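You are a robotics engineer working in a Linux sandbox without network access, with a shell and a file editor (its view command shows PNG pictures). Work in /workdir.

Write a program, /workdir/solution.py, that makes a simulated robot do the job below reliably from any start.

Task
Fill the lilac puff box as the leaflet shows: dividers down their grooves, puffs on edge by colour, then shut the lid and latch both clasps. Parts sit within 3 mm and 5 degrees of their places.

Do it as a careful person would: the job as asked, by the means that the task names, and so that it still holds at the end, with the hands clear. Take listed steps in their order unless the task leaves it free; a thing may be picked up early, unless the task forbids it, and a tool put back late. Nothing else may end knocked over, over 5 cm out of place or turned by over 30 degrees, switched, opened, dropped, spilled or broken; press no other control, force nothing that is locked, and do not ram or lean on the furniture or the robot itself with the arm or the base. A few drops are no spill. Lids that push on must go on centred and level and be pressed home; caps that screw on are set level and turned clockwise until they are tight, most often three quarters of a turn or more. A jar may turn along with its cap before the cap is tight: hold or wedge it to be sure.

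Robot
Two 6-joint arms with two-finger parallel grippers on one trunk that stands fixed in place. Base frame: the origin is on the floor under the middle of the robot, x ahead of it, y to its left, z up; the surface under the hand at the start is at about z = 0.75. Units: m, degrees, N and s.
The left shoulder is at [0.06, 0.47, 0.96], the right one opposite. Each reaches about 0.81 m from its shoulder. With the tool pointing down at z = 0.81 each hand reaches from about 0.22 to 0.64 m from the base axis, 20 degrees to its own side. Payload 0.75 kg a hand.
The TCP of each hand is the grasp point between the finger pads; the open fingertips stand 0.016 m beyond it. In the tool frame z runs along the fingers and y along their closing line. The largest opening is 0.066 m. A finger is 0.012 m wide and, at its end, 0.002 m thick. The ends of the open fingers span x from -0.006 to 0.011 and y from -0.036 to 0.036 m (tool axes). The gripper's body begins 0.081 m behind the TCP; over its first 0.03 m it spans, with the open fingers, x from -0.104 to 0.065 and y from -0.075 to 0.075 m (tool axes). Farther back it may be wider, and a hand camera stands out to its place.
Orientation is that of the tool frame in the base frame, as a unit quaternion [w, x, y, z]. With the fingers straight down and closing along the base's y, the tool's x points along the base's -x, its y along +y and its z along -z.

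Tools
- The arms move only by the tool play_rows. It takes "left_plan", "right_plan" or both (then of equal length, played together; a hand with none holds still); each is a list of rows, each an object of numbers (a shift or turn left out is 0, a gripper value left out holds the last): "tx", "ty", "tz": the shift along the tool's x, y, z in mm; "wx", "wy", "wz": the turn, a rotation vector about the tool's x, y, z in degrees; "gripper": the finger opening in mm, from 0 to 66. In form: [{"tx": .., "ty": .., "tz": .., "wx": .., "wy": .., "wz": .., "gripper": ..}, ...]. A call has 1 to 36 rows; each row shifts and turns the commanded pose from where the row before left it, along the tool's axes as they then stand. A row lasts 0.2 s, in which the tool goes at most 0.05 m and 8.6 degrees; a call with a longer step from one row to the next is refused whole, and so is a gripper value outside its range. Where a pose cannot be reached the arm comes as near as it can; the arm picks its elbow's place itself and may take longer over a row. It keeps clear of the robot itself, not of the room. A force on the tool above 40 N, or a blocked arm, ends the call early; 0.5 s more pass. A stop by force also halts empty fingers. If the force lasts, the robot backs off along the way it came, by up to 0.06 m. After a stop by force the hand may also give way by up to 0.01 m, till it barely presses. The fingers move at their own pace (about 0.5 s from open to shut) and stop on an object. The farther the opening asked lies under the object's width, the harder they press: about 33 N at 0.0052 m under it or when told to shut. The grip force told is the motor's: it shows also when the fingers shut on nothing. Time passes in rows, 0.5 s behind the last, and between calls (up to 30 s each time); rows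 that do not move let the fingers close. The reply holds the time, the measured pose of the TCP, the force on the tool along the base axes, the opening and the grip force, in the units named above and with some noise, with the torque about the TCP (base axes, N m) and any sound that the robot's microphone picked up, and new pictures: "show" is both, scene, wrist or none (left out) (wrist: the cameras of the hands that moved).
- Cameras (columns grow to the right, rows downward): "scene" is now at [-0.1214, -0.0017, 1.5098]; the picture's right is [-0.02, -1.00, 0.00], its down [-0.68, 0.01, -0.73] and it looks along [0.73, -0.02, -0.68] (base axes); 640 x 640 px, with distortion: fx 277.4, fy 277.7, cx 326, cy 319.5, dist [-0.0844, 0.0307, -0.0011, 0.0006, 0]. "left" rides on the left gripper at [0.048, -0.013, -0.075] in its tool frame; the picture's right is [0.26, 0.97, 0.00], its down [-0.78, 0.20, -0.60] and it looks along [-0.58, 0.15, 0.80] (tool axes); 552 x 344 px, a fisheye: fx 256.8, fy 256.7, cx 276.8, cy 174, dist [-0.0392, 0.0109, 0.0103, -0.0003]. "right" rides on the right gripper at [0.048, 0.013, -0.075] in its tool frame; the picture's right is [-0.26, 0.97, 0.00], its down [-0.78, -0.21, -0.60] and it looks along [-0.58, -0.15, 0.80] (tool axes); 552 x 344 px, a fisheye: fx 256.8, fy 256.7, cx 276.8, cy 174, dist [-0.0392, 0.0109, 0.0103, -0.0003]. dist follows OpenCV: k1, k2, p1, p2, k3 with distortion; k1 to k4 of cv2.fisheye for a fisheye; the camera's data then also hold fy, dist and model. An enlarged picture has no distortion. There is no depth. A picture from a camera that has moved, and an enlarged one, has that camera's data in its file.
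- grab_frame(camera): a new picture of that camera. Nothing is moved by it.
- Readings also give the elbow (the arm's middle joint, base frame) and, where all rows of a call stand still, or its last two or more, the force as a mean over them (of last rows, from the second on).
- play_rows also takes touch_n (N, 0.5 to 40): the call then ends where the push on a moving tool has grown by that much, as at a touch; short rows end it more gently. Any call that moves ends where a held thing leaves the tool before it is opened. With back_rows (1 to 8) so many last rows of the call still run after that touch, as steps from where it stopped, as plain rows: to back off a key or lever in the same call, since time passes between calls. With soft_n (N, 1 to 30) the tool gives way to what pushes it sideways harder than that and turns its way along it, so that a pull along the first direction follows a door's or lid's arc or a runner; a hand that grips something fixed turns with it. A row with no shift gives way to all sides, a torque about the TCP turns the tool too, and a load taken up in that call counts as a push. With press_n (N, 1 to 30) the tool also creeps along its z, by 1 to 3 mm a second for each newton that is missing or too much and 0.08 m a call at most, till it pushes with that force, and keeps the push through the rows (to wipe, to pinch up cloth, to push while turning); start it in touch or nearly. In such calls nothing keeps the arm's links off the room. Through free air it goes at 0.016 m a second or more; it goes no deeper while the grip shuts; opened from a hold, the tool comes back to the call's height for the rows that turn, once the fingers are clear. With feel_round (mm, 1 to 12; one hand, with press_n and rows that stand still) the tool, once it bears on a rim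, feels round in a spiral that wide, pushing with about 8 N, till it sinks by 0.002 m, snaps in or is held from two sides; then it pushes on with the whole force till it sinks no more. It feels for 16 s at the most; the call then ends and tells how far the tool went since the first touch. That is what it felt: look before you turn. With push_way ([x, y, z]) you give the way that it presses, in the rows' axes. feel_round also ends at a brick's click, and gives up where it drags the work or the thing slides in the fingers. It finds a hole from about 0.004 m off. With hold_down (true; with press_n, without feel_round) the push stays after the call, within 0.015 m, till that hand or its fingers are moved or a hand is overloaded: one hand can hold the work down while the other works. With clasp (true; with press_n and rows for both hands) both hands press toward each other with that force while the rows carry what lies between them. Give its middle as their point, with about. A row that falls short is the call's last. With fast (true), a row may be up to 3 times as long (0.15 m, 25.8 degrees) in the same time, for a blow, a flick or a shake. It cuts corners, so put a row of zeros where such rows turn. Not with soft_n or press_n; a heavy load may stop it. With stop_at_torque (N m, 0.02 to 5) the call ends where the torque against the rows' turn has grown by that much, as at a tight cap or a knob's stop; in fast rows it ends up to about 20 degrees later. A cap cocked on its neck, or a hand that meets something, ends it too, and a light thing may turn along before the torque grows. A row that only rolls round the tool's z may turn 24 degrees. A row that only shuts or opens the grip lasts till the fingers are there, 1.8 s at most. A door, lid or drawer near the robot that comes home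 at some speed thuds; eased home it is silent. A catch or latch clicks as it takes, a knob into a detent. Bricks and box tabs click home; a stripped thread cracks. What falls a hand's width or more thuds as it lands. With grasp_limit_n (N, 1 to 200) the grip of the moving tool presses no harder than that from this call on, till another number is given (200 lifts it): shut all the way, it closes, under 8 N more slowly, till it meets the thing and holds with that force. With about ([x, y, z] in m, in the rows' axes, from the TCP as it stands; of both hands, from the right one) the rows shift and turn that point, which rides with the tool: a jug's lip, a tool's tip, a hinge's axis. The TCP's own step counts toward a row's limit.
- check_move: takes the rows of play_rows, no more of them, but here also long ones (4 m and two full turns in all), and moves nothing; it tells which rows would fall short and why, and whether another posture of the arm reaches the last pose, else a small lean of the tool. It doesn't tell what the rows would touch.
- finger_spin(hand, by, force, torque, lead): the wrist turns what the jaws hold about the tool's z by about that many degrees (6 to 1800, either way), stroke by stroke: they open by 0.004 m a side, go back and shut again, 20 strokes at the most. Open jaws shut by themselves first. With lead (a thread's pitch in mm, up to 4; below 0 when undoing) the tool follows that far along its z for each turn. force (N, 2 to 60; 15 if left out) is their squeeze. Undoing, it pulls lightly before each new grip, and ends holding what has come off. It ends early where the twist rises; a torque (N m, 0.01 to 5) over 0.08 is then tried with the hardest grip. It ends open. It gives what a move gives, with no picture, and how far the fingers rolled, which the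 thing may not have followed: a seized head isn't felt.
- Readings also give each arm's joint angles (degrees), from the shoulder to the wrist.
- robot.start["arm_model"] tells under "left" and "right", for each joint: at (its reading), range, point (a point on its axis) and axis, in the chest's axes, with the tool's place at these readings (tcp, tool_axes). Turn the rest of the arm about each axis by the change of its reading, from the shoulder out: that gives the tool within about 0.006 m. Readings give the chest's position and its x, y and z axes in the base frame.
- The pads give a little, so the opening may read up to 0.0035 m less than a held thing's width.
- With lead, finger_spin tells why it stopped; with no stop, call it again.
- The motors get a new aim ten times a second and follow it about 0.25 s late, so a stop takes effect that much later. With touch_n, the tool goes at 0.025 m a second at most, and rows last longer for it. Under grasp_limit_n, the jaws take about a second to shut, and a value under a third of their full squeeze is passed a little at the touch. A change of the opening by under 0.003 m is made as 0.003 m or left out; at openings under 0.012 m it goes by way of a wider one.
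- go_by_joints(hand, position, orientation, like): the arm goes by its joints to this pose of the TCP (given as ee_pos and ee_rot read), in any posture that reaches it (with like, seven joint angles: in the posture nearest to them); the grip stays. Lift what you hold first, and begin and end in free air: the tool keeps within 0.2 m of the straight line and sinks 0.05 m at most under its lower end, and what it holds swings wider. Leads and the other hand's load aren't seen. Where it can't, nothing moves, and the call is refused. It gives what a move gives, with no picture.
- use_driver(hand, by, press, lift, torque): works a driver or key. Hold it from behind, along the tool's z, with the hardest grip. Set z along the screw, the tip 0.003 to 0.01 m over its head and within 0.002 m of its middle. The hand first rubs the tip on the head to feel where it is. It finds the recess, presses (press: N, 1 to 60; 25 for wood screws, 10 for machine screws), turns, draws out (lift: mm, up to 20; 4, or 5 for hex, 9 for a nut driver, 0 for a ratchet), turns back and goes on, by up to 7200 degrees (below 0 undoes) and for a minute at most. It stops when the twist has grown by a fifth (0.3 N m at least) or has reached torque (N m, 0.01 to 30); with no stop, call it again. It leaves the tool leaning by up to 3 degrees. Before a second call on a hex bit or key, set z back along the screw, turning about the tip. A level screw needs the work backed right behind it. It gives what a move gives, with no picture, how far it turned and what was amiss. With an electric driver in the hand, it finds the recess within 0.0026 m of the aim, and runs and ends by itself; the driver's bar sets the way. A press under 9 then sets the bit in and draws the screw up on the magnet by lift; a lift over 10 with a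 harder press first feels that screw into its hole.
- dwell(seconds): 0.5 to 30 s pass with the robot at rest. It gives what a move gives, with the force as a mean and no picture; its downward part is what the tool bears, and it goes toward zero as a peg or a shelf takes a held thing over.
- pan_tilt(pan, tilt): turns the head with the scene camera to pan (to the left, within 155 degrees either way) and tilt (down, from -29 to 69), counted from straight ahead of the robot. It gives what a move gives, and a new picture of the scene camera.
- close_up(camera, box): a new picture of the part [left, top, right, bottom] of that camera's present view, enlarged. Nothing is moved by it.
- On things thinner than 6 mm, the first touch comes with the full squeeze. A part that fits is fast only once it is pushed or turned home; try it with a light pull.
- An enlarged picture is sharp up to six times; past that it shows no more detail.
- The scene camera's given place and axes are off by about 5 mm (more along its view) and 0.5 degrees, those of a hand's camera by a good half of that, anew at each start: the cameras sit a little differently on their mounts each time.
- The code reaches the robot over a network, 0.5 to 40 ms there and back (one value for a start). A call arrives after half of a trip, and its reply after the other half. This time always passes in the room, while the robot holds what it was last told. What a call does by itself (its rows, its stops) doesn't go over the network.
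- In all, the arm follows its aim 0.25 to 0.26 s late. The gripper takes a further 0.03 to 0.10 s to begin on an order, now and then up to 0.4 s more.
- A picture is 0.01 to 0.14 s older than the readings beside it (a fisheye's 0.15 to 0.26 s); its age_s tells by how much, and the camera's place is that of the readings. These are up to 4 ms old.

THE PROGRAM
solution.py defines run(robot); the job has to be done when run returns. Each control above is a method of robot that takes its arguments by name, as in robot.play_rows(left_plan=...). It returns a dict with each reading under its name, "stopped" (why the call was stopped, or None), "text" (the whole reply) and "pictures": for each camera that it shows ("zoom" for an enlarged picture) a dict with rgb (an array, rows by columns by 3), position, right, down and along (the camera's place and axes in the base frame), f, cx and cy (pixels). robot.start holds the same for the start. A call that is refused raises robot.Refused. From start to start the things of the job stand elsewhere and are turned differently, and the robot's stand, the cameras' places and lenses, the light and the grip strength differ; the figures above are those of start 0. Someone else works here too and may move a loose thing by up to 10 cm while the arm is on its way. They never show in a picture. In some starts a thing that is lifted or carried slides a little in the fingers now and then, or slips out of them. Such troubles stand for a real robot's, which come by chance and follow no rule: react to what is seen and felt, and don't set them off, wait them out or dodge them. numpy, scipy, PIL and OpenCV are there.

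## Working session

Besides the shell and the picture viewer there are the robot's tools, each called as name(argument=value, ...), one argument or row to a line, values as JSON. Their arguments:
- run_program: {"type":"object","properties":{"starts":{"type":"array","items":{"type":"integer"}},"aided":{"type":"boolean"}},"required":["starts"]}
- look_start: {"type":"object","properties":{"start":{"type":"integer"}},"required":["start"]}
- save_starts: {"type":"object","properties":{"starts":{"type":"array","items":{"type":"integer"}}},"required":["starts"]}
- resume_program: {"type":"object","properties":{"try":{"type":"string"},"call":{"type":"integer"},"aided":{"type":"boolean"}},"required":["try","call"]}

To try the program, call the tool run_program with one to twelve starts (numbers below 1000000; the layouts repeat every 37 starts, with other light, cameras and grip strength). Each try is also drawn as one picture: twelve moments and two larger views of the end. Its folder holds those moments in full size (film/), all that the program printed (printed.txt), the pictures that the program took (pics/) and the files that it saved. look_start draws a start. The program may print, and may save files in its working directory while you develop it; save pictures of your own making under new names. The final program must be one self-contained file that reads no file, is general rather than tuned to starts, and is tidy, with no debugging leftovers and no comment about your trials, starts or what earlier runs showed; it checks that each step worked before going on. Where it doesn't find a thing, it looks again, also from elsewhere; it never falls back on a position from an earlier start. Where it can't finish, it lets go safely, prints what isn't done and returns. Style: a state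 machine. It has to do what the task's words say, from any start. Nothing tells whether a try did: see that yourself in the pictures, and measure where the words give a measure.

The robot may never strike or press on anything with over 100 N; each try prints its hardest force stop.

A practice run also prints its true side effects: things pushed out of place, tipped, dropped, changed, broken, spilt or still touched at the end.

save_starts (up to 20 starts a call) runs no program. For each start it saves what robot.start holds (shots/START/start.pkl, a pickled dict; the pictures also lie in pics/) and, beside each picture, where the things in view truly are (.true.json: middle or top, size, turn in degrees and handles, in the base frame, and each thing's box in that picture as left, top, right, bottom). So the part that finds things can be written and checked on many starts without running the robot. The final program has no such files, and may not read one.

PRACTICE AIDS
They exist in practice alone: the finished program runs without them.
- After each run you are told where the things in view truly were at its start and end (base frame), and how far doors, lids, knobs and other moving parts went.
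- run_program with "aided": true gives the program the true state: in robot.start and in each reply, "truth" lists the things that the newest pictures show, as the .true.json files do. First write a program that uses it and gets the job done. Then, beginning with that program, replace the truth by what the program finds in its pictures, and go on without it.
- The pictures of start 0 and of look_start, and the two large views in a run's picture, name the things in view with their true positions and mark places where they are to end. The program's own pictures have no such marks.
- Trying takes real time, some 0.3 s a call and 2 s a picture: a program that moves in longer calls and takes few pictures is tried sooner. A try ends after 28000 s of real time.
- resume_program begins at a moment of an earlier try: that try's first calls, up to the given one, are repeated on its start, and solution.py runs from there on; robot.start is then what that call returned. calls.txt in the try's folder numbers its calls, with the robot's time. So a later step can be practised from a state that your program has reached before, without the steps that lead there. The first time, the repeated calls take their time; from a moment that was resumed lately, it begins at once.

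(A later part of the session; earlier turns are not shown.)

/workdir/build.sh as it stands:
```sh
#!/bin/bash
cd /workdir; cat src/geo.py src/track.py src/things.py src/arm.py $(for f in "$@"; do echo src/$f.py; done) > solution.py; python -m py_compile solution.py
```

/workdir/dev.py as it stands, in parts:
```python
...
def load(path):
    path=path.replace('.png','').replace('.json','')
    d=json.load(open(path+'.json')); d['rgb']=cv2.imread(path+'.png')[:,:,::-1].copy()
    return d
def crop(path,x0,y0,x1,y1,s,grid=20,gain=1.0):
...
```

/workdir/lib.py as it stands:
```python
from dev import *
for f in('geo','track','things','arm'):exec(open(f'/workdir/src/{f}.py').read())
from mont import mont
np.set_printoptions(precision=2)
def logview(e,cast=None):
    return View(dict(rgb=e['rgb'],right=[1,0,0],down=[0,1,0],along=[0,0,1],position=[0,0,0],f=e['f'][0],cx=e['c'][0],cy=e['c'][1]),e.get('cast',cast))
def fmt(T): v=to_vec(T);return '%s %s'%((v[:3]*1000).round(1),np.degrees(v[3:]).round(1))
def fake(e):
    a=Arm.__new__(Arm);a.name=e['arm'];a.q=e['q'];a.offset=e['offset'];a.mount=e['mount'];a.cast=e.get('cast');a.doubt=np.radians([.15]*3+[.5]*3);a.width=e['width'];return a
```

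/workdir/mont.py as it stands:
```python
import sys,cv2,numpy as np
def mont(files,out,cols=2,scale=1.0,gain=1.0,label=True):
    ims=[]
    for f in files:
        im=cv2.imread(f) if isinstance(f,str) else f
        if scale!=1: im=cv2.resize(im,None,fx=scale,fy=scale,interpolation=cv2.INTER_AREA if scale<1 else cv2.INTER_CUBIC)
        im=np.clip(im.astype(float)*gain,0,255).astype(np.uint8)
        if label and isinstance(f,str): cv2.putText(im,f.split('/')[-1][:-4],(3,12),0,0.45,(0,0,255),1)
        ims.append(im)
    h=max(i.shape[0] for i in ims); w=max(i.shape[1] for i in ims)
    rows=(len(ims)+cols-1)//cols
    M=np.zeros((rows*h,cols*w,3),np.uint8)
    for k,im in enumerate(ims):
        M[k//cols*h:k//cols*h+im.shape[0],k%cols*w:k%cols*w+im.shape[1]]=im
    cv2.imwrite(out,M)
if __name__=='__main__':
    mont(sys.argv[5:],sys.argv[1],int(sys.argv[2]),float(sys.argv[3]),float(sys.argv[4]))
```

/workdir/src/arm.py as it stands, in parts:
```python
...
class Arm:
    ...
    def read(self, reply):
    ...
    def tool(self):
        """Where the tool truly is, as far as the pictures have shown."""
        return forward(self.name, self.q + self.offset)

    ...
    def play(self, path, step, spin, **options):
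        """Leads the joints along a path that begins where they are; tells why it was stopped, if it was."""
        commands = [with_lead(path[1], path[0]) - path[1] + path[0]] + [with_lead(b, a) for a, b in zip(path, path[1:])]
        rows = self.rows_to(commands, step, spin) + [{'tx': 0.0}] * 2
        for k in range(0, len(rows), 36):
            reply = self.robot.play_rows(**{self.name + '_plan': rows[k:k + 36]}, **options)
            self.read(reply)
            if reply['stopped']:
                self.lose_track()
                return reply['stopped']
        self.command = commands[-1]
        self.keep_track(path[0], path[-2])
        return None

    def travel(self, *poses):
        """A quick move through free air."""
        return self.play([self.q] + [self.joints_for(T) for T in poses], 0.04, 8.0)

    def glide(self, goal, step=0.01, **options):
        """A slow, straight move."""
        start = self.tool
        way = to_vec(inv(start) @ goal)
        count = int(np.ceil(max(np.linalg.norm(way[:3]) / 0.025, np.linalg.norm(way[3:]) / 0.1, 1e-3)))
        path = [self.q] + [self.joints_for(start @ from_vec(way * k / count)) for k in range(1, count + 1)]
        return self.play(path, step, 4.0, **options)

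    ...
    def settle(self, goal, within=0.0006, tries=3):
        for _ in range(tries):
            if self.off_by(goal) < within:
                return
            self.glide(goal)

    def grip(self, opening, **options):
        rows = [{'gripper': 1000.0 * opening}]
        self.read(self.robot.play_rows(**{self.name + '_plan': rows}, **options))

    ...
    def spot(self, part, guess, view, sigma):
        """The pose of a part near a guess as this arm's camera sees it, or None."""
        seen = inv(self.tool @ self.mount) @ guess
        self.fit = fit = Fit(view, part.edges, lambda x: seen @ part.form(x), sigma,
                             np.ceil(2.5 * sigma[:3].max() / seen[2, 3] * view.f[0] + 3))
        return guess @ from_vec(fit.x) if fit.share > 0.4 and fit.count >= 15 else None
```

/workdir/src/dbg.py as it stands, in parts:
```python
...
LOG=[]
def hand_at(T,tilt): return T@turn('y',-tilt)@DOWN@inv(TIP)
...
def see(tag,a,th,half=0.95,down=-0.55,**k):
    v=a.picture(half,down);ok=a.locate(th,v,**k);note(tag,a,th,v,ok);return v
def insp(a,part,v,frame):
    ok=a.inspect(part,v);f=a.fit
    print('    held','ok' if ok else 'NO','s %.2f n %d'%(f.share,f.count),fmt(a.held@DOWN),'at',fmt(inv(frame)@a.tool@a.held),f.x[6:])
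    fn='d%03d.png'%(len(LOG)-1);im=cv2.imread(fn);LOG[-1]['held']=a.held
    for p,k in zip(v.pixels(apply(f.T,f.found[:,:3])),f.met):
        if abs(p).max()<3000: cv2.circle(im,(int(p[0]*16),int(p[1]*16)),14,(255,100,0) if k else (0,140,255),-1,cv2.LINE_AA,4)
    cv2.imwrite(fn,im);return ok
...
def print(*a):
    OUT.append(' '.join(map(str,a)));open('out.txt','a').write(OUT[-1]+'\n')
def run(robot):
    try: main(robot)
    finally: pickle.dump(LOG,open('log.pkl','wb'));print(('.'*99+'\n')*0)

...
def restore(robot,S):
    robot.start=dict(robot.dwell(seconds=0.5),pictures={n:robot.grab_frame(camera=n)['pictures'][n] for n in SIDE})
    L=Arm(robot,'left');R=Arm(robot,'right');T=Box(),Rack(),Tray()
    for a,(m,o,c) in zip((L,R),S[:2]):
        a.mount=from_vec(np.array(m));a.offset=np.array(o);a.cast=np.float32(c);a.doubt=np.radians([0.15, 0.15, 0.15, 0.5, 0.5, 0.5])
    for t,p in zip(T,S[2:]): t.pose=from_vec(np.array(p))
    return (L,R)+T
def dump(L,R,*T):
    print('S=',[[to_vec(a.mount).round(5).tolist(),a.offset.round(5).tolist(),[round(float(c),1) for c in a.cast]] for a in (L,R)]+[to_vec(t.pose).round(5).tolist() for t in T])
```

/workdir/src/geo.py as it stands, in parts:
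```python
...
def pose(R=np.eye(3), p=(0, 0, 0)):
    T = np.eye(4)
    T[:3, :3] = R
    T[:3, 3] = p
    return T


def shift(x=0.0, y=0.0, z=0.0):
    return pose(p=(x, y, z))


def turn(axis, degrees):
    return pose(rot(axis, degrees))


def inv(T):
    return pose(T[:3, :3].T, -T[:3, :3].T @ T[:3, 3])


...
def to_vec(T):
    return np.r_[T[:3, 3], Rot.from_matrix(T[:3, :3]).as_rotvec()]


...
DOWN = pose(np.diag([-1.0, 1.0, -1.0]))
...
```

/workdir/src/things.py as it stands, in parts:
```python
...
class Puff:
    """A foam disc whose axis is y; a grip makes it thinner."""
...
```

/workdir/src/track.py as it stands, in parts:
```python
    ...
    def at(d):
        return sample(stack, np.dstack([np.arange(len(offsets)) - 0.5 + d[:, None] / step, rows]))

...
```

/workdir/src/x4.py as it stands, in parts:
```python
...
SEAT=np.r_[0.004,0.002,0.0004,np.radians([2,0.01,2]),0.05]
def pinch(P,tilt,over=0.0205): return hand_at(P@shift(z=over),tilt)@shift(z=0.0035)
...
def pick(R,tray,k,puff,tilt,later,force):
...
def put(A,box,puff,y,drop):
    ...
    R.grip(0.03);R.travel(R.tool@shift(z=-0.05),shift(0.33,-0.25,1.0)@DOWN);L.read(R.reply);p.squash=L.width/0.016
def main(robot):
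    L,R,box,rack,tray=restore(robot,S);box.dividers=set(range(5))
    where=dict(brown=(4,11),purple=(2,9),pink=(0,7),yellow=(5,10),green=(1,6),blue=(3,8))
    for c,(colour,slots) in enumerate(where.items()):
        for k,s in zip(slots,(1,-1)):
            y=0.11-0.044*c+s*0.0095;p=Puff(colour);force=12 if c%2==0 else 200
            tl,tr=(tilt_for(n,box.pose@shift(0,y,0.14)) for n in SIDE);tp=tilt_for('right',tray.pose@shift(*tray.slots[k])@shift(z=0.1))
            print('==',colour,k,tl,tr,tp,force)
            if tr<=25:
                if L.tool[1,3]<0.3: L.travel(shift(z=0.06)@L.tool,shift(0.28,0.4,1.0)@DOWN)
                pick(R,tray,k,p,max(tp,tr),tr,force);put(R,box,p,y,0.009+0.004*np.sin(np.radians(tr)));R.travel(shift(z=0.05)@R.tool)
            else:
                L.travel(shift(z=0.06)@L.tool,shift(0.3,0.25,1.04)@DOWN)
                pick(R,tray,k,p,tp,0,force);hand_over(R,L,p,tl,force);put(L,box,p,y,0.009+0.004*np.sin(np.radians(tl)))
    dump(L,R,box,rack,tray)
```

```bash
cd /workdir; grep -E "RESULT|==|S=" runs/015_start0/out.txt; head -60 runs/015_start0/out.txt
```

```text
== brown 4 0 99 0 12
RESULT left brown puff 119.5 [0.4 1.3 7.6] [-0.6  0.3  0.3] [ 1.   0.2 -0.5] [-1.2 -0.   0.2] 10.8
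== brown 11 0 99 0 12
RESULT left brown puff 100.5 [0.2 0.2 8.1] [-0.1 -0.1  0. ] [ 2.   0.3 -0.3] [-0.5 -0.  -0.1] 10.8
== purple 2 0 99 0 200
RESULT left purple puff 75.5 [-0.6  0.2  8.7] [-0.4  0.3  0.1] [ 0.4 -0.2  0.3] [0.4 0.  0.3] 9.2
== purple 9 0 99 0 200
RESULT left purple puff 56.5 [ 0.6 -1.   9.5] [ 0.   0.2 -0.2] [ 3.2 -1.2  0.4] [-0.3 -0.  -0.2] 9.2
== pink 0 0 40 0 12
RESULT left pink puff 31.5 [ 0.1 -0.   9.4] [-0.   0.6  0.1] [-15.9  -5.6  -0. ] [0.3 0.  5.6] 0.0
== pink 7 0 30 0 12
RESULT left pink puff 12.5 [0.2 0.3 8.5] [-0.   0.9  0.1] [ 1.8 -1.   0.3] [-0.3 -0.   5.8] 10.8
== yellow 5 0 15 0 200
RESULT right yellow puff -12.5 [-0.8 -0.7  8.8] [-0.1 -0.1  0.1] [-3.4 -0.5 -0.2] [-0.5  0.   0.6] 9.2
== yellow 10 5 10 0 200
RESULT right yellow puff -31.5 [ 1.2 -0.7  3.4] [0.1 0.  0.7] [-0.5 -0.4  0.2] [-0.6  0.   1. ] 9.2
== green 1 10 0 0 12
RESULT right green puff -56.5 [-0.8 -1.6  6.4] [ 1.   0.1 -0. ] [-3.8 -1.9 -0.3] [ 1.1 -0.  -0.2] 11.5
== green 6 15 0 0 12
RESULT right green puff -75.5 [ 1.9 -3.   7.2] [ 1.6  0.1 -0.4] [-1.2  1.   0.2] [ 1.5 -0.   0.1] 11.5
== blue 3 25 0 0 200
RESULT right blue puff -100.5 [1.5 1.  9.7] [ 0.7 -0.  -0.1] [0.1 1.5 0.1] [ 0.5  0.  -0.3] 9.2
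== blue 8 35 0 0 200
RESULT right blue puff -119.5 [ 1.9 -0.8  9.2] [-0.2 -0.1  0. ] [-0.9 -1.   0. ] [-0.2 -0.   0.1] 9.2
S= [[[0.04797, -0.01175, -0.07261, -0.54399, -0.41771, 1.26581], [0.00489, 3e-05, -0.00238, -0.04343, -0.00022, -0.02695], [163.1, 156.8, 149.4]], [[0.04909, 0.01126, -0.07577, -0.44713, -0.584, 1.75911], [0.00058, 0.00113, -0.00101, -0.00372, 0.00807, 0.01434], [124.3, 125.7, 120.9]], [0.39195, 0.03331, 0.75, 0.0, 0.0, -0.08297], [0.30182, 0.32354, 0.75, 0.0, 0.0, -0.07415], [0.40825, -0.26315, 0.75, 0.0, 0.0, 0.31122]]
== brown 4 0 99 0 12
0 tray near ok s 0.82 n 84 b 0.31 moved [ 0. -0.  0.] [ 0. -0.  0.] tip [ 1.7 77.6 78.9] [-0.4  0.9 -0.2]
    spot brown puff s 0.92 n 70 [-0.9  0.1 -0.8] [0.3 0.  0.1] [-0.01]
off 0.0012157359040709465
0.0117 11.3
held [ 2.2  0.7 32.8] [ 0.1 -0.3  0.5]
1 lifted
    held ok s 0.91 n 69 [ 3.   0.2 33.3] [-0.3 -0.3  0.4] at [-2.6 -1.5 74.7] [0.1 0.1 0.4] [-0.]
0.0115
2 meet
    spot brown puff s 0.86 n 66 [-1.5  2.3 -1.4] [ 0.8 -0.   1.3] [0.]
off 0.0016448555932770924
3 meet
    spot brown puff s 0.82 n 62 [ 0.2 -0.2 -0.4] [-0.3  0.  -0. ] [-0.01]
0.0099 [-1.83  2.91 -0.17] [0.31 0.56 3.52]
4 box high ok s 0.83 n 68 b 0.69 moved [0. 0. 0.] [0. 0. 0.] tip [ -1.9 120.4 111.8] [0.4 0.3 0.9]
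    held ok s 0.76 n 58 [ 3.6 -0.1 33. ] [ 0.5 -0.1 -0.2] at [-1.8  0.9 64.2] [-0.   0.2  1.1] [-0.]
off 0.0007006786768685234 [ 0.18 -1.1   3.24]
5 half ok s 0.92 n 45 b 0.54 moved [0. 0. 0.] [ 0.  0. -0.] tip [ -0.1 120.   78.5] [-0.4  0.5 -0. ]
    held ok s 0.75 n 57 [ 3.6 -0.1 33. ] [ 0.3 -0.1 -0.2] at [-0.   0.4 31. ] [-0.7  0.4  0.2] [-0.]
off 0.0032433513449398096 [ 1.08 -0.23  3.26]
6 deep ok s 1.00 n 35 b 0.28 moved [ 0. -0.  0.] [-0. -0.  0.] tip [  0.3 120.9  55.3] [-0.4  0.4 -0. ]
    held ok s 0.76 n 58 [ 3.6  0.  33. ] [ 0.1 -0.1 -0.3] at [0.4 1.3 7.6] [-0.6  0.3  0.3] [-0.01]
7 released ok s 0.98 n 42 b 0.26 moved [-0. -0. -0.] [0. 0. 0.] tip [ -0.4 119.1  55.8] [-0.7  0.5  0. ]
    spot brown puff s 0.87 n 66 [ 0.8  0.2 -0.5] [-0.7  0.   0.3] [-0.06]
8 after ok s 0.94 n 63 b 0.49 moved [ 0. -0.  0.] [-0. -0. -0.] tip [  0.6 121.   95. ] [-0.7  0.5  0.1]
    spot brown puff s 0.84 n 65 [ 1.   0.2 -0.5] [-1.2 -0.   0.2] [-0.05]
RESULT left brown puff 119.5 [0.4 1.3 7.6] [-0.6  0.3  0.3] [ 1.   0.2 -0.5] [-1.2 -0.   0.2] 10.8
== brown 11 0 99 0 12
9 tray near ok s 0.70 n 57 b 0.66 moved [0. 0. 0.] [-0.  0.  0.] tip [ 80.2 -80.7  82.9] [ 0.4  0.3 -0.3]
    spot brown puff s 0.95 n 73 [-3.1  0.3 -0.8] [ 0.9  0.  -0. ] [-0.02]
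off 0.0011562418470456826
0.0115 11.1
held [ 3.6  0.3 33.2] [-0.2 -0.1 -0.1]
10 lifted
    held ok s 0.89 n 68 [ 6.2  0.1 34.3] [-0.2 -0.1  0.2] at [-4.4 -0.1 71.5] [ 0.1  0.2 -0.4] [0.01]
0.0115
11 meet
    spot brown puff s 0.82 n 63 [-11.5   0.3   1.8] [ 0.1 -0.   1.6] [0.]
off 0.002404192994086533
12 meet
    spot brown puff s 0.79 n 60 [ 0.7  0.5 -0.3] [-0.2  0.   0.2] [-0.01]
0.0101 [ 3.94 -3.92 -0.17] [ 1.31  9.87 -3.37]
13 box high ok s 0.79 n 75 b 0.51 moved [-0.  0.  0.] [0. 0. 0.] tip [  2.2  96.3 113.9] [2.  0.6 0.2]
    held ok s 0.66 n 50 [ 4.2  0.5 35. ] [-0.6  0.  -0.2] at [ 1.6 -3.1 64.4] [2.6 0.6 0.4] [0.08]
off 0.0011571413056535487 [ 0.04 -1.02  2.78]
14 half ok s 0.73 n 47 b 0.31 moved [-0.  0. -0.] [0. 0. 0.] tip [  0.3 100.5  80. ] [-0.6 -0.2 -0.2]
    held ok s 0.67 n 51 [ 4.7  0.2 33.8] [-0.3  0.  -0.4] at [-0.5 -0.  31.6] [-0.3 -0.2  0.2] [0.]
off 0.0022078191763903027 [ 0.94 -0.68  3.28]
15 deep ok s 0.90 n 36 b 0.31 moved [ 0. -0. -0.] [ 0.  0. -0.] tip [  1.  100.6  56.6] [-0.7 -0.2 -0.4]
    held ok s 0.72 n 55 [ 4.7  0.3 33.9] [-0.6  0.  -0.5] at [0.2 0.2 8.1] [-0.1 -0.1  0. ] [-0.]
16 released ok s 0.95 n 42 b 0.23 moved [-0.  0.  0.] [ 0.  0. -0.] tip [  0.6 101.2  56.1] [-1.3 -0.4 -0.4]
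    spot brown puff s 0.76 n 58 [ 0.2 -0.  -0.2] [-0.4  0.   0.1] [-0.07]
17 after ok s 0.73 n 63 b 0.43 moved [ 0. -0.  0.] [-0. -0.  0.] tip [  0.5 102.2  96. ] [-1.1 -0.6 -0.5]
    spot brown puff s 0.79 n 61 [ 2.   0.3 -0.3] [-0.5 -0.  -0.1] [-0.06]
RESULT left brown puff 100.5 [0.2 0.2 8.1] [-0.1 -0.1  0. ] [ 2.   0.3 -0.3] [-0.5 -0.  -0.1] 10.8
== purple 2 0 99 0 200
18 tray near ok s 0.68 n 103 b 0.28 moved [ 0. -0.  0.] [-0. -0. -0.] tip [-75.6 -24.8  86.7] [ 0.7 -0.8 -0.3]
    spot purple puff s 0.92 n 70 [1.2 0.4 1.8] [0.8 0.  0.1] [0.03]
off 0.002127137832615371
```

```bash
cd /workdir; sed -n '/== pink 0/,/== blue 3/p' runs/015_start0/out.txt | cut -c1-150
```

```text
== pink 0 0 40 0 12
36 tray near ok s 0.81 n 89 b 0.36 moved [-0.  0. -0.] [-0. -0.  0.] tip [-73.5  78.5  81.9] [ 0.2 -0.4 -0.3]
    spot pink puff s 0.90 n 69 [1.2 0.1 0.5] [0.4 0.  0.2] [0.02]
off 0.0016685646531829836
0.012 8.0
held [ 2.7  0.9 32.9] [-0.2 -0.2  0.2]
37 lifted
    held ok s 0.84 n 64 [ 1.6  0.7 31.5] [-0.6 -0.2 -0.3] at [-0.6 -0.5 76.3] [0.3 0.1 0.6] [0.]
0.0115
38 meet
    spot pink puff s 0.79 n 61 [-5.6  3.2  4.4] [ 0.8 -0.   1.9] [0.02]
off 0.0023953788724392342
39 meet
    spot pink puff s 0.78 n 59 [ 0.5  0.6 -0.8] [-0.3  0.   0.2] [0.01]
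0.0099 [ 4.47 -4.42  0.14] [-1.5  -8.03  2.08]
40 box high ok s 0.82 n 115 b 0.37 moved [-0.  0. -0.] [0. 0. 0.] tip [  1.9  31.6 125.2] [ 0.2 -0.3  0.6]
    held NO s 0.14 n 11 [ 4.6  0.  33.1] [-0.2  0.   0.2] at [ 1.2  0.2 77.5] [ 0.4 -0.2  0.4] [0.01]
off 0.0035876326520098544 [ 0.34 -1.13  2.42]
41 half ok s 0.83 n 72 b 0.19 moved [-0.  0.  0.] [-0. -0. -0.] tip [ 0.2 31.4 74.4] [-0.  -0.2  0.1]
    held NO s 0.17 n 13 [ 4.6  0.  33.1] [-0.2  0.   0.2] at [-0.5 -0.2 26.7] [ 0.1 -0.1 -0.1] [-0.08]
off 0.0016908267858298518 [ 0.46 -0.95  2.97]
42 deep ok s 0.86 n 51 b 0.22 moved [0. 0. 0.] [-0. -0.  0.] tip [ 1.1 31.5 57.1] [-0.2  0.6  0.3]
    held NO s 0.21 n 16 [ 4.6  0.  33.1] [-0.2  0.   0.2] at [ 0.1 -0.   9.4] [-0.   0.6  0.1] [-0.24]
43 released ok s 0.83 n 62 b 0.16 moved [-0. -0. -0.] [-0.  0. -0.] tip [ 1.  31.6 58. ] [-0.6  1.2  0.5]
    spot pink puff s 0.25 n 19 False [-0.02]
44 after ok s 0.85 n 101 b 0.21 moved [ 0. -0.  0.] [-0. -0. -0.] tip [ 2.  31.4 98.4] [0.2 0.  0.6]
    spot pink puff s 0.45 n 35 [-15.9  -5.6  -0. ] [0.3 0.  5.6] [0.02]
RESULT left pink puff 31.5 [ 0.1 -0.   9.4] [-0.   0.6  0.1] [-15.9  -5.6  -0. ] [0.3 0.  5.6] 0.0
== pink 7 0 30 0 12
45 tray near ok s 0.84 n 74 b 0.61 moved [-0.  0. -0.] [0. 0. 0.] tip [ -4.6 -81.9  79.3] [-0.3  1.5 -0.7]
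    spot pink puff s 0.90 n 69 [-0.8  0.4  1. ] [ 1.4  0.  -0.2] [0.02]
off 0.002723965875103411
0.0126 8.2
held [ 5.  -1.5 33.3] [0.3 0.2 0.1]
46 lifted
    held ok s 0.86 n 65 [ 5.1  0.3 31.1] [ 0.2  0.2 -0.1] at [-2.3  2.5 75.5] [0.  0.2 0.3] [0.02]
0.0115
47 meet
    spot pink puff s 0.79 n 61 [-1.5  8.   0.6] [ 0.8 -0.   2.3] [0.03]
off 0.0009499092737421695
48 meet
    spot pink puff s 0.78 n 59 [ 0.1  0.4 -0.2] [ 0.1 -0.  -0.1] [0.01]
0.0101 [ 6.29 -6.22  0.08] [-0.85 -4.37  2.38]
49 box high ok s 0.80 n 94 b 0.26 moved [-0. -0. -0.] [ 0.  0. -0.] tip [  0.   14.8 110.4] [-0.3  0.1  0.5]
    held ok s 0.67 n 51 [ 3.4 -0.  33.8] [-0.   0.4 -0. ] at [ 0.4  2.2 62. ] [-0.2  0.4  0.5] [0.04]
off 0.0014105852545659426 [ 1.05 -0.7   2.99]
50 half ok s 0.78 n 62 b 0.26 moved [0. 0. 0.] [ 0. -0.  0.] tip [ 0.1 12.  80.9] [-0.8  0.1  0.1]
    held ok s 0.70 n 53 [ 3.7  0.  33.3] [-0.4  0.4 -0.1] at [ 0.2 -0.7 33. ] [-0.4  0.4  0.2] [0.03]
off 0.0011270659196902905 [ 1.4  -0.55  3.09]
51 deep ok s 0.87 n 46 b 0.25 moved [0. 0. 0.] [0. 0. 0.] tip [-0.2 12.8 57.2] [-0.4  0.6  0.1]
    held ok s 0.63 n 48 [ 3.2  0.2 34.1] [-0.4  0.4 -0.1] at [0.2 0.3 8.5] [-0.   0.9  0.1] [0.05]
52 released ok s 0.90 n 46 b 0.28 moved [-0. -0. -0.] [ 0.  0. -0.] tip [-0.4 12.7 57.4] [-0.5  1.2 -0.1]
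    spot pink puff s 0.80 n 61 [-0.3 -0.7  0.7] [-0.1  0.   5.3] [-0.03]
53 after ok s 0.79 n 84 b 0.23 moved [-0.  0. -0.] [-0. -0.  0.] tip [-0.3 13.3 97.7] [-0.6 -0.4  0.2]
    spot pink puff s 0.87 n 67 [ 1.8 -1.   0.3] [-0.3 -0.   5.8] [-0.]
RESULT left pink puff 12.5 [0.2 0.3 8.5] [-0.   0.9  0.1] [ 1.8 -1.   0.3] [-0.3 -0.   5.8] 10.8
== yellow 5 0 15 0 200
54 tray near ok s 0.79 n 63 b 0.50 moved [ 0. -0.  0.] [-0.  0.  0.] tip [-1.4 30.3 84.2] [  0.1 -16.1   1. ]
    spot yellow puff s 0.80 n 61 [-1.9  0.8 -0.3] [0.9 0.  0.9] [0.04]
off 0.0011908614127235932
0.0092 32.7
held [ 8.9  0.4 31.6] [ 0.1 15.1  0.1]
55 lifted
    held ok s 0.81 n 61 [10.3  0.2 31.1] [-0.3 15.1  0.2] at [-3.2  1.2 74.2] [0.6 0.  0.5] [0.05]
0.0092
56 box high ok s 0.77 n 116 b 0.26 moved [ 0. -0.  0.] [0. 0. 0.] tip [  2.8 -12.2 111.5] [  0.3 -15.6  -0.2]
    held ok s 0.83 n 62 [10.2  0.1 30.9] [-0.1 15.1  0.1] at [ 0.6  0.6 64.8] [ 0.5 -0.5 -0.3] [0.03]
off 0.001046037130572923 [-0.55 -1.23  2.53]
57 half ok s 0.61 n 49 b 0.22 moved [ 0. -0. -0.] [-0.  0.  0.] tip [  0.6 -13.4  76. ] [ -0.2 -15.2   0.2]
    held ok s 0.83 n 62 [10.1  0.1 30.9] [ 0.1 15.1 -0. ] at [-1.7 -0.9 29.3] [-0.4 -0.1  0.2] [0.03]
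off 0.0016980135177655483 [0.51 1.45 2.89]
58 deep ok s 0.67 n 40 b 0.17 moved [ 0. -0.  0.] [ 0. -0. -0.] tip [  1.5 -13.3  55.7] [  0.1 -15.2   0.2]
    held ok s 0.87 n 65 [10.1 -0.  31.1] [ 0.2 15.1  0.1] at [-0.8 -0.7  8.8] [-0.1 -0.1  0.1] [0.03]
59 released ok s 0.55 n 32 b 0.22 moved [-0.  0.  0.] [0. 0. 0.] tip [  1.3 -14.2  55.9] [  0.5 -15.1   0.3]
    spot yellow puff s 0.93 n 71 [-4.1 -1.2  0.2] [0.4 0.  0.5] [-0.06]
60 after ok s 0.72 n 86 b 0.23 moved [ 0. -0. -0.] [-0. -0. -0.] tip [  0.9 -13.8  96.2] [  0.3 -14.8  -0. ]
    spot yellow puff s 0.96 n 74 [-3.4 -0.5 -0.2] [-0.5  0.   0.6] [-0.03]
RESULT right yellow puff -12.5 [-0.8 -0.7  8.8] [-0.1 -0.1  0.1] [-3.4 -0.5 -0.2] [-0.5  0.   0.6] 9.2
== yellow 10 5 10 0 200
61 tray near ok s 0.85 n 58 b 1.78 moved [ 0. -0. -0.] [-0.  0.  0.] tip [ 74.5 -30.9  82.5] [ -0.2 -10.3  -1. ]
    spot yellow puff s 0.87 n 67 [-4.5  0.5 -0.9] [1.5 0.  0.4] [0.04]
off 0.003782442775269886
0.0094 33.5
held [ 7.8  0.5 33.1] [-0.2 10.   0.8]
62 lifted
    held ok s 0.83 n 62 [11.6  0.2 32.2] [-0.1 10.   1.1] at [-5.  -0.2 73.8] [-0.2  0.1 -0.2] [0.03]
0.0094
63 box high ok s 0.70 n 103 b 0.27 moved [-0. -0. -0.] [-0.  0. -0.] tip [  0.9 -29.  114.4] [  0.4 -10.4   1.6]
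    held ok s 0.87 n 65 [11.4  0.1 32. ] [ 0. 10.  1.] at [-3.8  2.6 66.7] [ 0.3 -0.4  0.6] [0.03]
off 0.0038661209980304753 [-1.81 -2.18  1.96]
64 half ok s 0.69 n 55 b 0.19 moved [-0.  0. -0.] [0. 0. 0.] tip [  7.8 -33.   76.4] [-1.  -9.3  0.9]
    held ok s 0.85 n 64 [11.3 -0.  32.3] [ 0.2 10.   1. ] at [ 3.  -1.9 28.5] [-1.3  0.7 -0.2] [0.04]
off 0.003406483331321955 [10.29 14.9  -2.78]
65 deep ok s 0.67 n 41 b 0.16 moved [ 0. -0.  0.] [0. 0. 0.] tip [  5.2 -32.1  59.1] [  0.7 -10.    1. ]
    held ok s 0.89 n 68 [12.  -0.2 40. ] [ 0.5 10.1  0.4] at [ 1.2 -0.7  3.4] [0.1 0.  0.7] [0.03]
66 released ok s 0.58 n 40 b 0.19 moved [ 0.  0. -0.] [ 0. -0. -0.] tip [  4.4 -31.2  59.3] [  1. -10.   1.]
    spot yellow puff s 0.88 n 67 [-1.3  0.2 -0. ] [-0.9  0.   1.1] [-0.05]
67 after ok s 0.58 n 84 b 0.27 moved [-0. -0.  0.] [0. 0. 0.] tip [  4.7 -30.9  99.5] [  0.8 -10.    1.1]
    spot yellow puff s 0.94 n 72 [-0.5 -0.4  0.2] [-0.6  0.   1. ] [-0.]
RESULT right yellow puff -31.5 [ 1.2 -0.7  3.4] [0.1 0.  0.7] [-0.5 -0.4  0.2] [-0.6  0.   1. ] 9.2
== green 1 10 0 0 12
68 tray near ok s 0.81 n 88 b 0.26 moved [ 0. -0.  0.] [-0.  0. -0.] tip [-68.8  26.7  82.3] [0.1 0.1 0.3]
    spot green puff s 0.87 n 67 [1.4 0.3 0.5] [0.7 0.  0.2] [-0.]
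off 0.0019436681057136075
0.0117 11.1
held [ 2.7 -0.5 33.4] [ 0.1  0.2 -0.3]
69 lifted
    held ok s 0.83 n 63 [ 0.9 -0.2 32.4] [1.  0.2 0.2] at [ 0.   0.1 76. ] [-0.8  0.3 -0.3] [-0.01]
0.0115
70 box high ok s 0.74 n 94 b 0.31 moved [-0. -0. -0.] [-0. -0. -0.] tip [ -0.2 -54.9 112.6] [ 1.6 -1.   0.1]
    held ok s 0.88 n 67 [ 0.9 -0.3 32.5] [1.3 0.2 0.3] at [ 2.9  1.7 65.6] [ 0.3 -0.8 -0.2] [-0.]
off 0.0020680125313931918 [0.94 1.96 2.85]
71 half ok s 0.86 n 55 b 0.36 moved [ 0. -0. -0.] [-0.  0. -0.] tip [ -2.9 -57.4  74.8] [ 1.8 -0.1  0.1]
    held ok s 0.88 n 67 [ 0.9 -0.4 32.6] [1.3 0.2 0.3] at [ 0.1 -0.7 27.6] [ 0.5  0.2 -0.2] [-0.01]
off 0.003911236228548892 [-2.9  -5.21  2.25]
72 deep ok s 0.87 n 45 b 0.20 moved [-0. -0. -0.] [-0.  0. -0.] tip [ -3.8 -58.3  53.6] [ 2.5 -0.1  0.3]
    held ok s 0.87 n 66 [ 0.8 -0.5 32.7] [1.6 0.2 0.3] at [-0.8 -1.6  6.4] [ 1.   0.1 -0. ] [-0.01]
73 released ok s 0.85 n 45 b 0.19 moved [0. 0. 0.] [ 0. -0.  0.] tip [ -4.1 -58.4  53.5] [2.7 0.1 0.2]
    spot green puff s 0.93 n 71 [-2.8 -1.5 -0.1] [ 1.1  0.  -0.3] [-0.07]
74 after ok s 0.79 n 69 b 0.30 moved [-0.  0. -0.] [ 0. -0.  0.] tip [ -3.5 -59.4  92.1] [ 2.2 -0.7  0.1]
    spot green puff s 0.99 n 76 [-3.8 -1.9 -0.3] [ 1.1 -0.  -0.2] [-0.04]
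RESULT right green puff -56.5 [-0.8 -1.6  6.4] [ 1.   0.1 -0. ] [-3.8 -1.9 -0.3] [ 1.1 -0.  -0.2] 11.5
== green 6 15 0 0 12
75 tray near ok s 0.54 n 54 b 0.97 moved [0. 0. 0.] [ 0. -0.  0.] tip [-12.3 -28.4  82.1] [-0.6  1.7 -0.2]
    spot green puff s 0.90 n 69 [-3.2  0.4 -0.2] [1.  0.  0.1] [0.01]
off 0.0024384103290367365
0.0129 8.1
held [ 4.4  0.9 34.1] [-0.3  0.2 -0.3]
76 lifted
    held ok s 0.83 n 63 [ 7.2  0.2 32.5] [-0.1  0.2  0.2] at [-3.9 -0.2 76.6] [-0.2  0.3 -0.5] [-0.01]
0.0115
77 box high ok s 0.77 n 88 b 0.30 moved [-0.  0. -0.] [ 0. -0. -0.] tip [  4.1 -64.4 110.3] [ 0.3 -0.6  0.4]
    held ok s 0.78 n 59 [ 7.  -0.1 33.1] [0.5 0.2 0.3] at [ 1.1 11.  62.6] [-0.2 -0.3  0.1] [0.01]
off 0.004401114690986809 [ 7.82 11.95 -1.67]
78 half ok s 0.87 n 58 b 0.25 moved [-0.  0.  0.] [ 0. -0.  0.] tip [  5.9 -77.   79.9] [ 0.3 -0.3  0. ]
    held ok s 0.89 n 68 [ 7.1 -0.1 32.7] [0.5 0.2 0.4] at [ 2.6 -1.5 32.6] [-0.2 -0.1 -0.4] [0.]
off 0.0026404295931895636 [1.58 2.12 2.44]
79 deep ok s 0.94 n 45 b 0.20 moved [-0. -0. -0.] [-0.  0.  0.] tip [  4.9 -78.9  54.9] [ 2.2 -0.2  0.1]
    held ok s 0.87 n 66 [ 6.9 -0.2 33. ] [0.6 0.2 0.5] at [ 1.9 -3.   7.2] [ 1.6  0.1 -0.4] [0.01]
80 released ok s 0.86 n 50 b 0.18 moved [ 0. -0. -0.] [-0.  0.  0.] tip [  5.3 -74.8  54.3] [ 2.8  0.1 -0.1]
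    spot green puff s 0.89 n 68 [-1.3  1.2 -0.4] [1.1 0.  0. ] [-0.04]
81 after ok s 0.67 n 59 b 0.52 moved [0. 0. 0.] [ 0. -0. -0.] tip [  5.6 -76.9  93.1] [ 2.4 -0.7 -0.3]
    spot green puff s 0.91 n 70 [-1.2  1.   0.2] [ 1.5 -0.   0.1] [-0.02]
RESULT right green puff -75.5 [ 1.9 -3.   7.2] [ 1.6  0.1 -0.4] [-1.2  1.   0.2] [ 1.5 -0.   0.1] 11.5
== blue 3 25 0 0 200
```

```bash
cd /workdir && d=runs/015_start0; python mont.py v/a.png 4 0.62 1 $d/d0{39,40,41,44,53,60,65,74}.png $d/d0{81,88,95,17}.png
```

```text
(no output)
```

View /workdir/v/a.png

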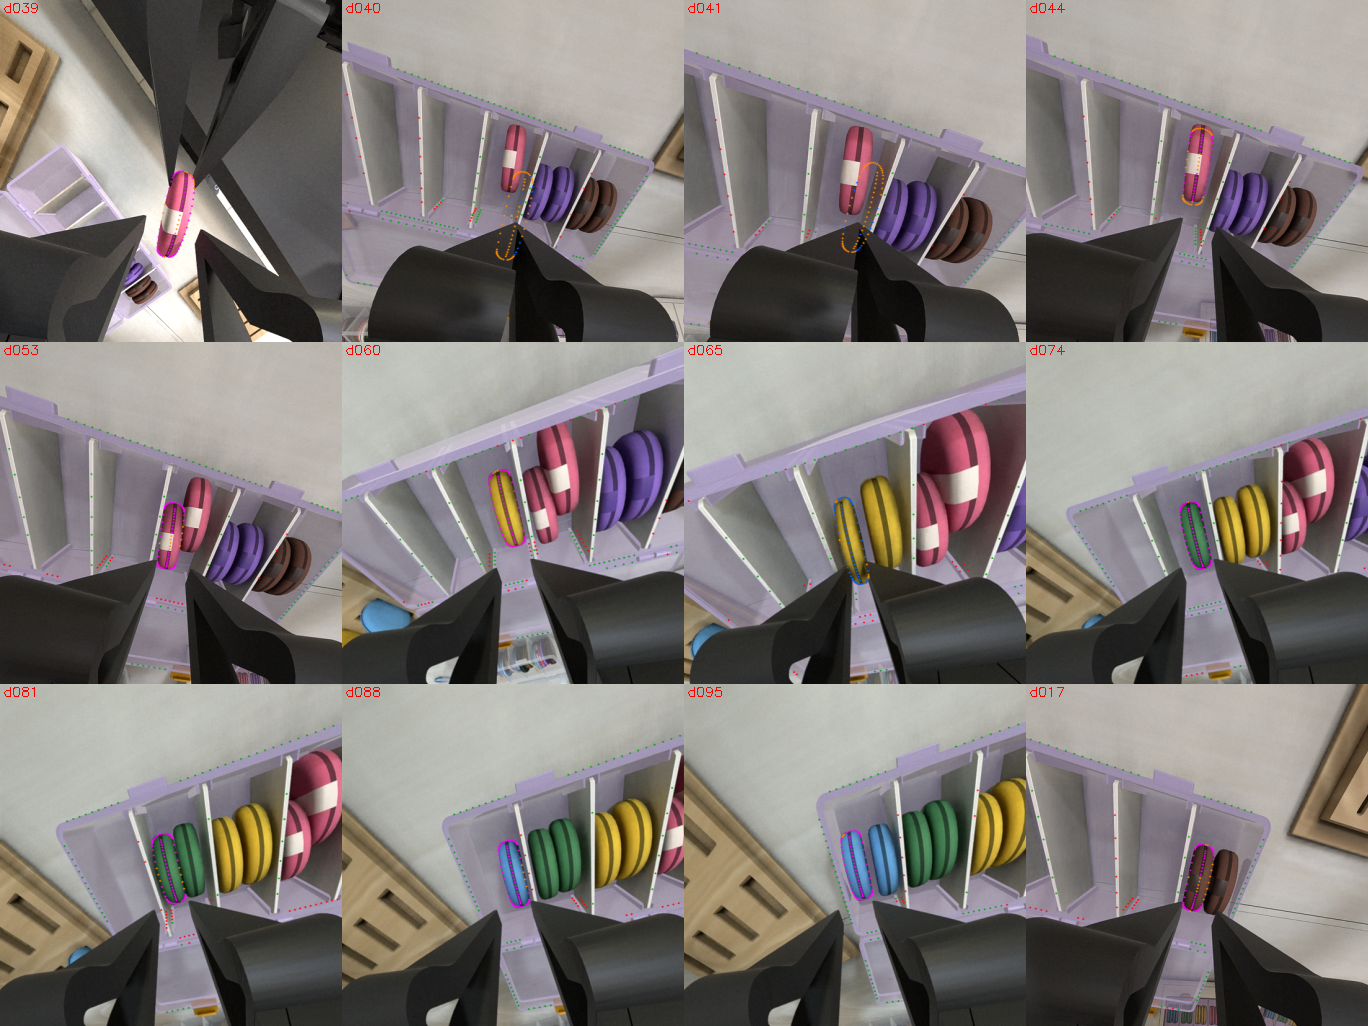

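```bash
cd /workdir
python - <<'E'
s=open('src/arm.py').read()
s=s.replace('''        self.command = commands[-1]
''','''        self.command = commands[-1]
        MOVES.append((self.name, path[-2], path[-1], self.command, self.q, step))
''').replace("            if reply['stopped']:\n","            if reply['stopped']:\n                print('STOP', self.name, reply['stopped'])\n")
open('src/arm.py','w').write(s)
s=open('src/dbg.py').read()
s=s.replace("LOG=[]","LOG=[];MOVES=[]").replace("pickle.dump(LOG,open('log.pkl','wb'))","pickle.dump(LOG,open('log.pkl','wb'));pickle.dump(MOVES,open('moves.pkl','wb'))")
open('src/dbg.py','w').write(s)
s=open('src/x4.py').read()
open('src/x5.py','w').write(s[:s.index('def main')]+'''
def redrop(A,box,puff,y,T,spin,drop,tilt,wait=False):
    F=lambda:box.pose@shift(0,y,0.031)
    P=F()@shift(*(inv(F())@T)[:2,3])
    A.grip(0.021);A.glide(pinch(P,tilt));A.settle(pinch(P,tilt),0.0012)
    A.grip(0.0);A.held=inv(A.tool)@P;puff.squash=A.width/0.016
    G=lambda:F()@shift(z=drop)@turn('y',spin)@inv(A.held)
    A.glide(G());A.settle(G(),0.001,2)
    insp(A,puff,see('deep',A,box),F());at=inv(F())@A.tool@A.held
    A.grip(0.02);puff.squash=0.97
    T=spot(A,puff,F(),see('released',A,box),SEAT,F());T1=T
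    if wait:
        A.robot.dwell(seconds=3);T1=spot(A,puff,F(),see('waited',A,box),SEAT,F())
    print('RESULT',A.name,'spin %.1f'%np.degrees(to_vec(at)[4]),'z %.1f'%(at[2,3]*1000),'dx %.1f'%(1000*((inv(F())@T)[0,3]-at[0,3])),'later %.1f'%(1000*((inv(F())@T1)[0,3]-at[0,3])),'dy %.1f'%(1000*((inv(F())@T)[1,3]-at[1,3])))
    return T1
def main(robot):
    L,R,box,rack,tray=restore(robot,S);box.dividers=set(range(5))
    p=Puff('yellow');y=-0.022;F=lambda:box.pose@shift(0,y,0.031)
    pick(R,tray,5,p,15,15,200);put(R,box,p,y,0.01)
    T=spot(R,p,F(),see('x',R,box),SEAT,F())
    for i,sp in enumerate((0,0,0,2,-2,4,-4,6,-6,8,-8,10,-10,0)): T=redrop(R,box,p,y,T,sp,0.01,15,i<3)
    for d in (0.003,0.003,0.02,0.02): T=redrop(R,box,p,y,T,0,d,15)
    R.travel(shift(z=0.08)@R.tool,shift(0.33,-0.25,1.0)@DOWN)
    L.travel(hand_at(F()@shift(z=0.12),10));see('x',L,box);L.glide(hand_at(F()@shift(z=0.05),10))
    T=spot(L,p,F(),see('x',L,box),SEAT,F())
    for i,sp in enumerate((0,0,0,3,-3,0)): T=redrop(L,box,p,y,T,sp,0.01,10,i<2)
''')
E
./build.sh dbg x5
```

```text
(no output)
```

resume_program(
  try="010_start0",
  call=201,
)

```text
start 0: the program ran to its end; ended at 539 s after 251 calls; force stops 0; side effects: none; picture: runs/016_start0/film.png
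truly, at the start (base frame, m): lilac puff box middle [0.388, 0.049, 0.779], turned -95.0 degrees; divider middle [0.305, 0.407, 0.785], turned -95.0 degrees; divider middle [0.302, 0.369, 0.785], turned -95.0 degrees; divider middle [0.299, 0.331, 0.785], turned -95.0 degrees; divider middle [0.295, 0.293, 0.785], turned -95.0 degrees; divider middle [0.292, 0.255, 0.785], turned -95.0 degrees; brown cushion puff middle [0.38, -0.189, 0.785], turned 18.0 degrees; brown cushion puff middle [0.504, -0.313, 0.785], turned 18.0 degrees; purple cushion puff middle [0.336, -0.312, 0.785], turned 18.0 degrees; purple cushion puff middle [0.473, -0.214, 0.785], turned 18.0 degrees; pink cushion puff middle [0.428, -0.338, 0.785], turned 18.0 degrees; pink cushion puff middle [0.304, -0.213, 0.785], turned 18.0 degrees; yellow cushion puff middle [0.396, -0.238, 0.785], turned 18.0 degrees; yellow cushion puff middle [0.488, -0.264, 0.785], turned 18.0 degrees; green cushion puff middle [0.32, -0.263, 0.785], turned 18.0 degrees; green cushion puff middle [0.412, -0.288, 0.785], turned 18.0 degrees
truly, at the end (base frame, m): lilac puff box middle [0.391, 0.038, 0.779], turned -95.0 degrees; divider middle [0.402, 0.125, 0.781], turned -95.0 degrees; divider middle [0.398, 0.082, 0.781], turned -95.0 degrees; divider middle [0.395, 0.037, 0.781], turned -95.0 degrees; divider middle [0.39, -0.005, 0.781], turned -95.0 degrees; divider middle [0.387, -0.05, 0.781], turned -95.0 degrees; brown cushion puff middle [0.38, -0.189, 0.785], turned 18.0 degrees; brown cushion puff middle [0.504, -0.313, 0.785], turned 18.0 degrees; purple cushion puff middle [0.336, -0.312, 0.785], turned 18.0 degrees; purple cushion puff middle [0.473, -0.214, 0.785], turned 18.0 degrees; pink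 cushion puff middle [0.428, -0.337, 0.785], turned 18.0 degrees; pink cushion puff middle [0.304, -0.213, 0.785], turned 18.0 degrees; yellow cushion puff middle [0.393, 0.018, 0.781], turned -6.0 degrees; yellow cushion puff middle [0.488, -0.264, 0.785], turned 18.0 degrees; green cushion puff middle [0.32, -0.263, 0.785], turned 18.0 degrees; green cushion puff middle [0.412, -0.288, 0.785], turned 18.0 degrees
```

```bash
cd /workdir; grep -E "RESULT|STOP" runs/016_start0/out.txt
```

```text
RESULT right yellow puff -22.0 [ 1.5 -0.8  9.9] [ 0.2 -0.1 -0.2] [-0.4 -0.6  0.2] [-0.7 -0.  -0. ] 9.2
RESULT right spin -0.3 z 10.3 dx 0.1 later 0.0 dy 0.2
RESULT right spin -0.1 z 9.9 dx 1.6 later 0.6 dy -0.2
RESULT right spin 0.2 z 10.7 dx 0.6 later 1.4 dy 0.4
RESULT right spin 1.9 z 10.4 dx -0.0 later -0.0 dy -1.8
RESULT right spin -2.2 z 10.1 dx -0.5 later -0.5 dy -0.3
RESULT right spin 4.0 z 10.0 dx -3.5 later -3.5 dy -0.1
RESULT right spin -4.3 z 11.2 dx 1.8 later 1.8 dy -0.2
RESULT right spin 6.2 z 9.2 dx -4.3 later -4.3 dy -0.7
RESULT right spin -6.3 z 11.1 dx 5.3 later 5.3 dy 0.6
RESULT right spin 8.4 z 10.6 dx -1.5 later -1.5 dy -0.2
RESULT right spin -8.5 z 10.1 dx 1.6 later 1.6 dy 0.1
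RESULT right spin 10.0 z 10.7 dx -2.2 later -2.2 dy -0.7
RESULT right spin -10.5 z 10.9 dx 2.1 later 2.1 dy 0.8
RESULT right spin -0.0 z 10.5 dx -0.7 later -0.7 dy 0.2
RESULT right spin -0.0 z 3.6 dx 0.1 later 0.1 dy -0.1
RESULT right spin 0.1 z 2.7 dx -1.5 later -1.5 dy -0.7
RESULT right spin 0.2 z 20.6 dx -16.5 later -16.5 dy -0.3
RESULT right spin -0.1 z 19.0 dx -0.2 later -0.2 dy -0.4
RESULT left spin 0.0 z 5.7 dx -0.7 later -1.1 dy -4.7
RESULT left spin 0.0 z 6.6 dx -0.3 later -0.2 dy -2.0
RESULT left spin -0.2 z 6.7 dx 0.9 later 0.9 dy 0.4
RESULT left spin 3.1 z 6.6 dx -1.2 later -1.2 dy -1.4
RESULT left spin -2.7 z 6.0 dx 0.6 later 0.6 dy -1.9
RESULT left spin -0.1 z 6.0 dx -0.6 later -0.6 dy 0.1
```

```bash
cd /workdir && grep -B8 -A8 "dx -16.5" runs/016_start0/out.txt | cut -c1-170; python - <<'E'
from lib import *
G=pickle.load(open('runs/016_start0/log.pkl','rb'))
ims=[]
I=[i for i,e in enumerate(G) if e['tag'] in('deep','released') and e['arm']=='right']
for i in I:
    im=crop(G[i]['rgb'][:,:,::-1].copy(),225,160,325,430,1.5,0,1.3) if 0 else cv2.resize(np.clip(G[i]['rgb'][150:430,225:315,::-1]*1.3,0,255).astype(np.uint8),None,fx=1.25,fy=1.25)
    cv2.putText(im,str(i),(2,12),0,.45,(0,0,255));ims.append(im)
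while len(ims)%14: ims.append(0*ims[0])
cv2.imwrite('v/a.png',np.vstack([np.hstack(ims[k:k+14]) for k in range(0,len(ims),14)]))
E
```

```text
    held ok s 0.83 n 62 [ 8.4 -0.3 33.7] [ 0.8 14.8 -0.2] at [ 0.8 -2.3  2.7] [-1.2  0.1  0. ] [0.03]
42 released ok s 0.65 n 44 b 0.18 moved [-0.  0.  0.] [ 0. -0. -0.] tip [  0.8 -23.8  51.5] [ -0.3 -14.7  -0. ]
    spot yellow puff s 0.96 n 73 [-0.7 -3.   0.2] [ 0.8  0.  -0.2] [-0.06]
RESULT right spin 0.1 z 2.7 dx -1.5 later -1.5 dy -0.7
43 deep ok s 0.52 n 44 b 0.23 moved [-0. -0.  0.] [-0. -0.  0.] tip [  1.9 -23.9  68.9] [ -0.6 -14.8   0.4]
    held ok s 0.83 n 62 [ 9.5 -0.5 32.8] [ 1.7 15.1  0.1] at [ 0.5 -2.6 20.6] [-2.2  0.2 -0.1] [0.02]
44 released ok s 0.50 n 43 b 0.25 moved [-0. -0. -0.] [ 0. -0.  0.] tip [  3.2 -21.4  73.1] [  0.5 -15.2   0.5]
    spot yellow puff s 0.51 n 39 [-15.9  -2.9  -0.2] [-1.4 -0.   0.2] [-0.01]
RESULT right spin 0.2 z 20.6 dx -16.5 later -16.5 dy -0.3
45 deep ok s 0.56 n 44 b 0.25 moved [ 0. -0. -0.] [-0.  0. -0.] tip [  1.2 -21.   68.4] [ -0.2 -15.1   0.1]
    held ok s 0.87 n 66 [13.9 -0.3 32.7] [ 0.8 15.   0.4] at [-4.4  0.6 19. ] [-0.9 -0.1 -0.4] [0.04]
46 released ok s 0.53 n 45 b 0.26 moved [-0.  0.  0.] [ 0. -0. -0.] tip [  1.  -21.1  69.8] [  0.1 -15.2  -0. ]
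    spot yellow puff s 0.92 n 70 [-4.6  0.3  0.4] [ 0.6 -0.  -0.2] [-0.06]
RESULT right spin -0.1 z 19.0 dx -0.2 later -0.2 dy -0.4
47 x ok s 0.90 n 173 b 0.33 moved [-0. -0. -0.] [ 0. -0. -0.] tip [  1.9 -15.3 151.1] [-0.2 -9.7  0.4]
48 x ok s 0.67 n 67 b 0.20 moved [ 0. -0.  0.] [-0. -0.  0.] tip [  1.  -19.5  82.8] [-0.4 -9.8  0.7]
    spot yellow puff s 0.96 n 73 [-4.1  1.   0.4] [-0.2  0.   0.1] [-0.01]
```

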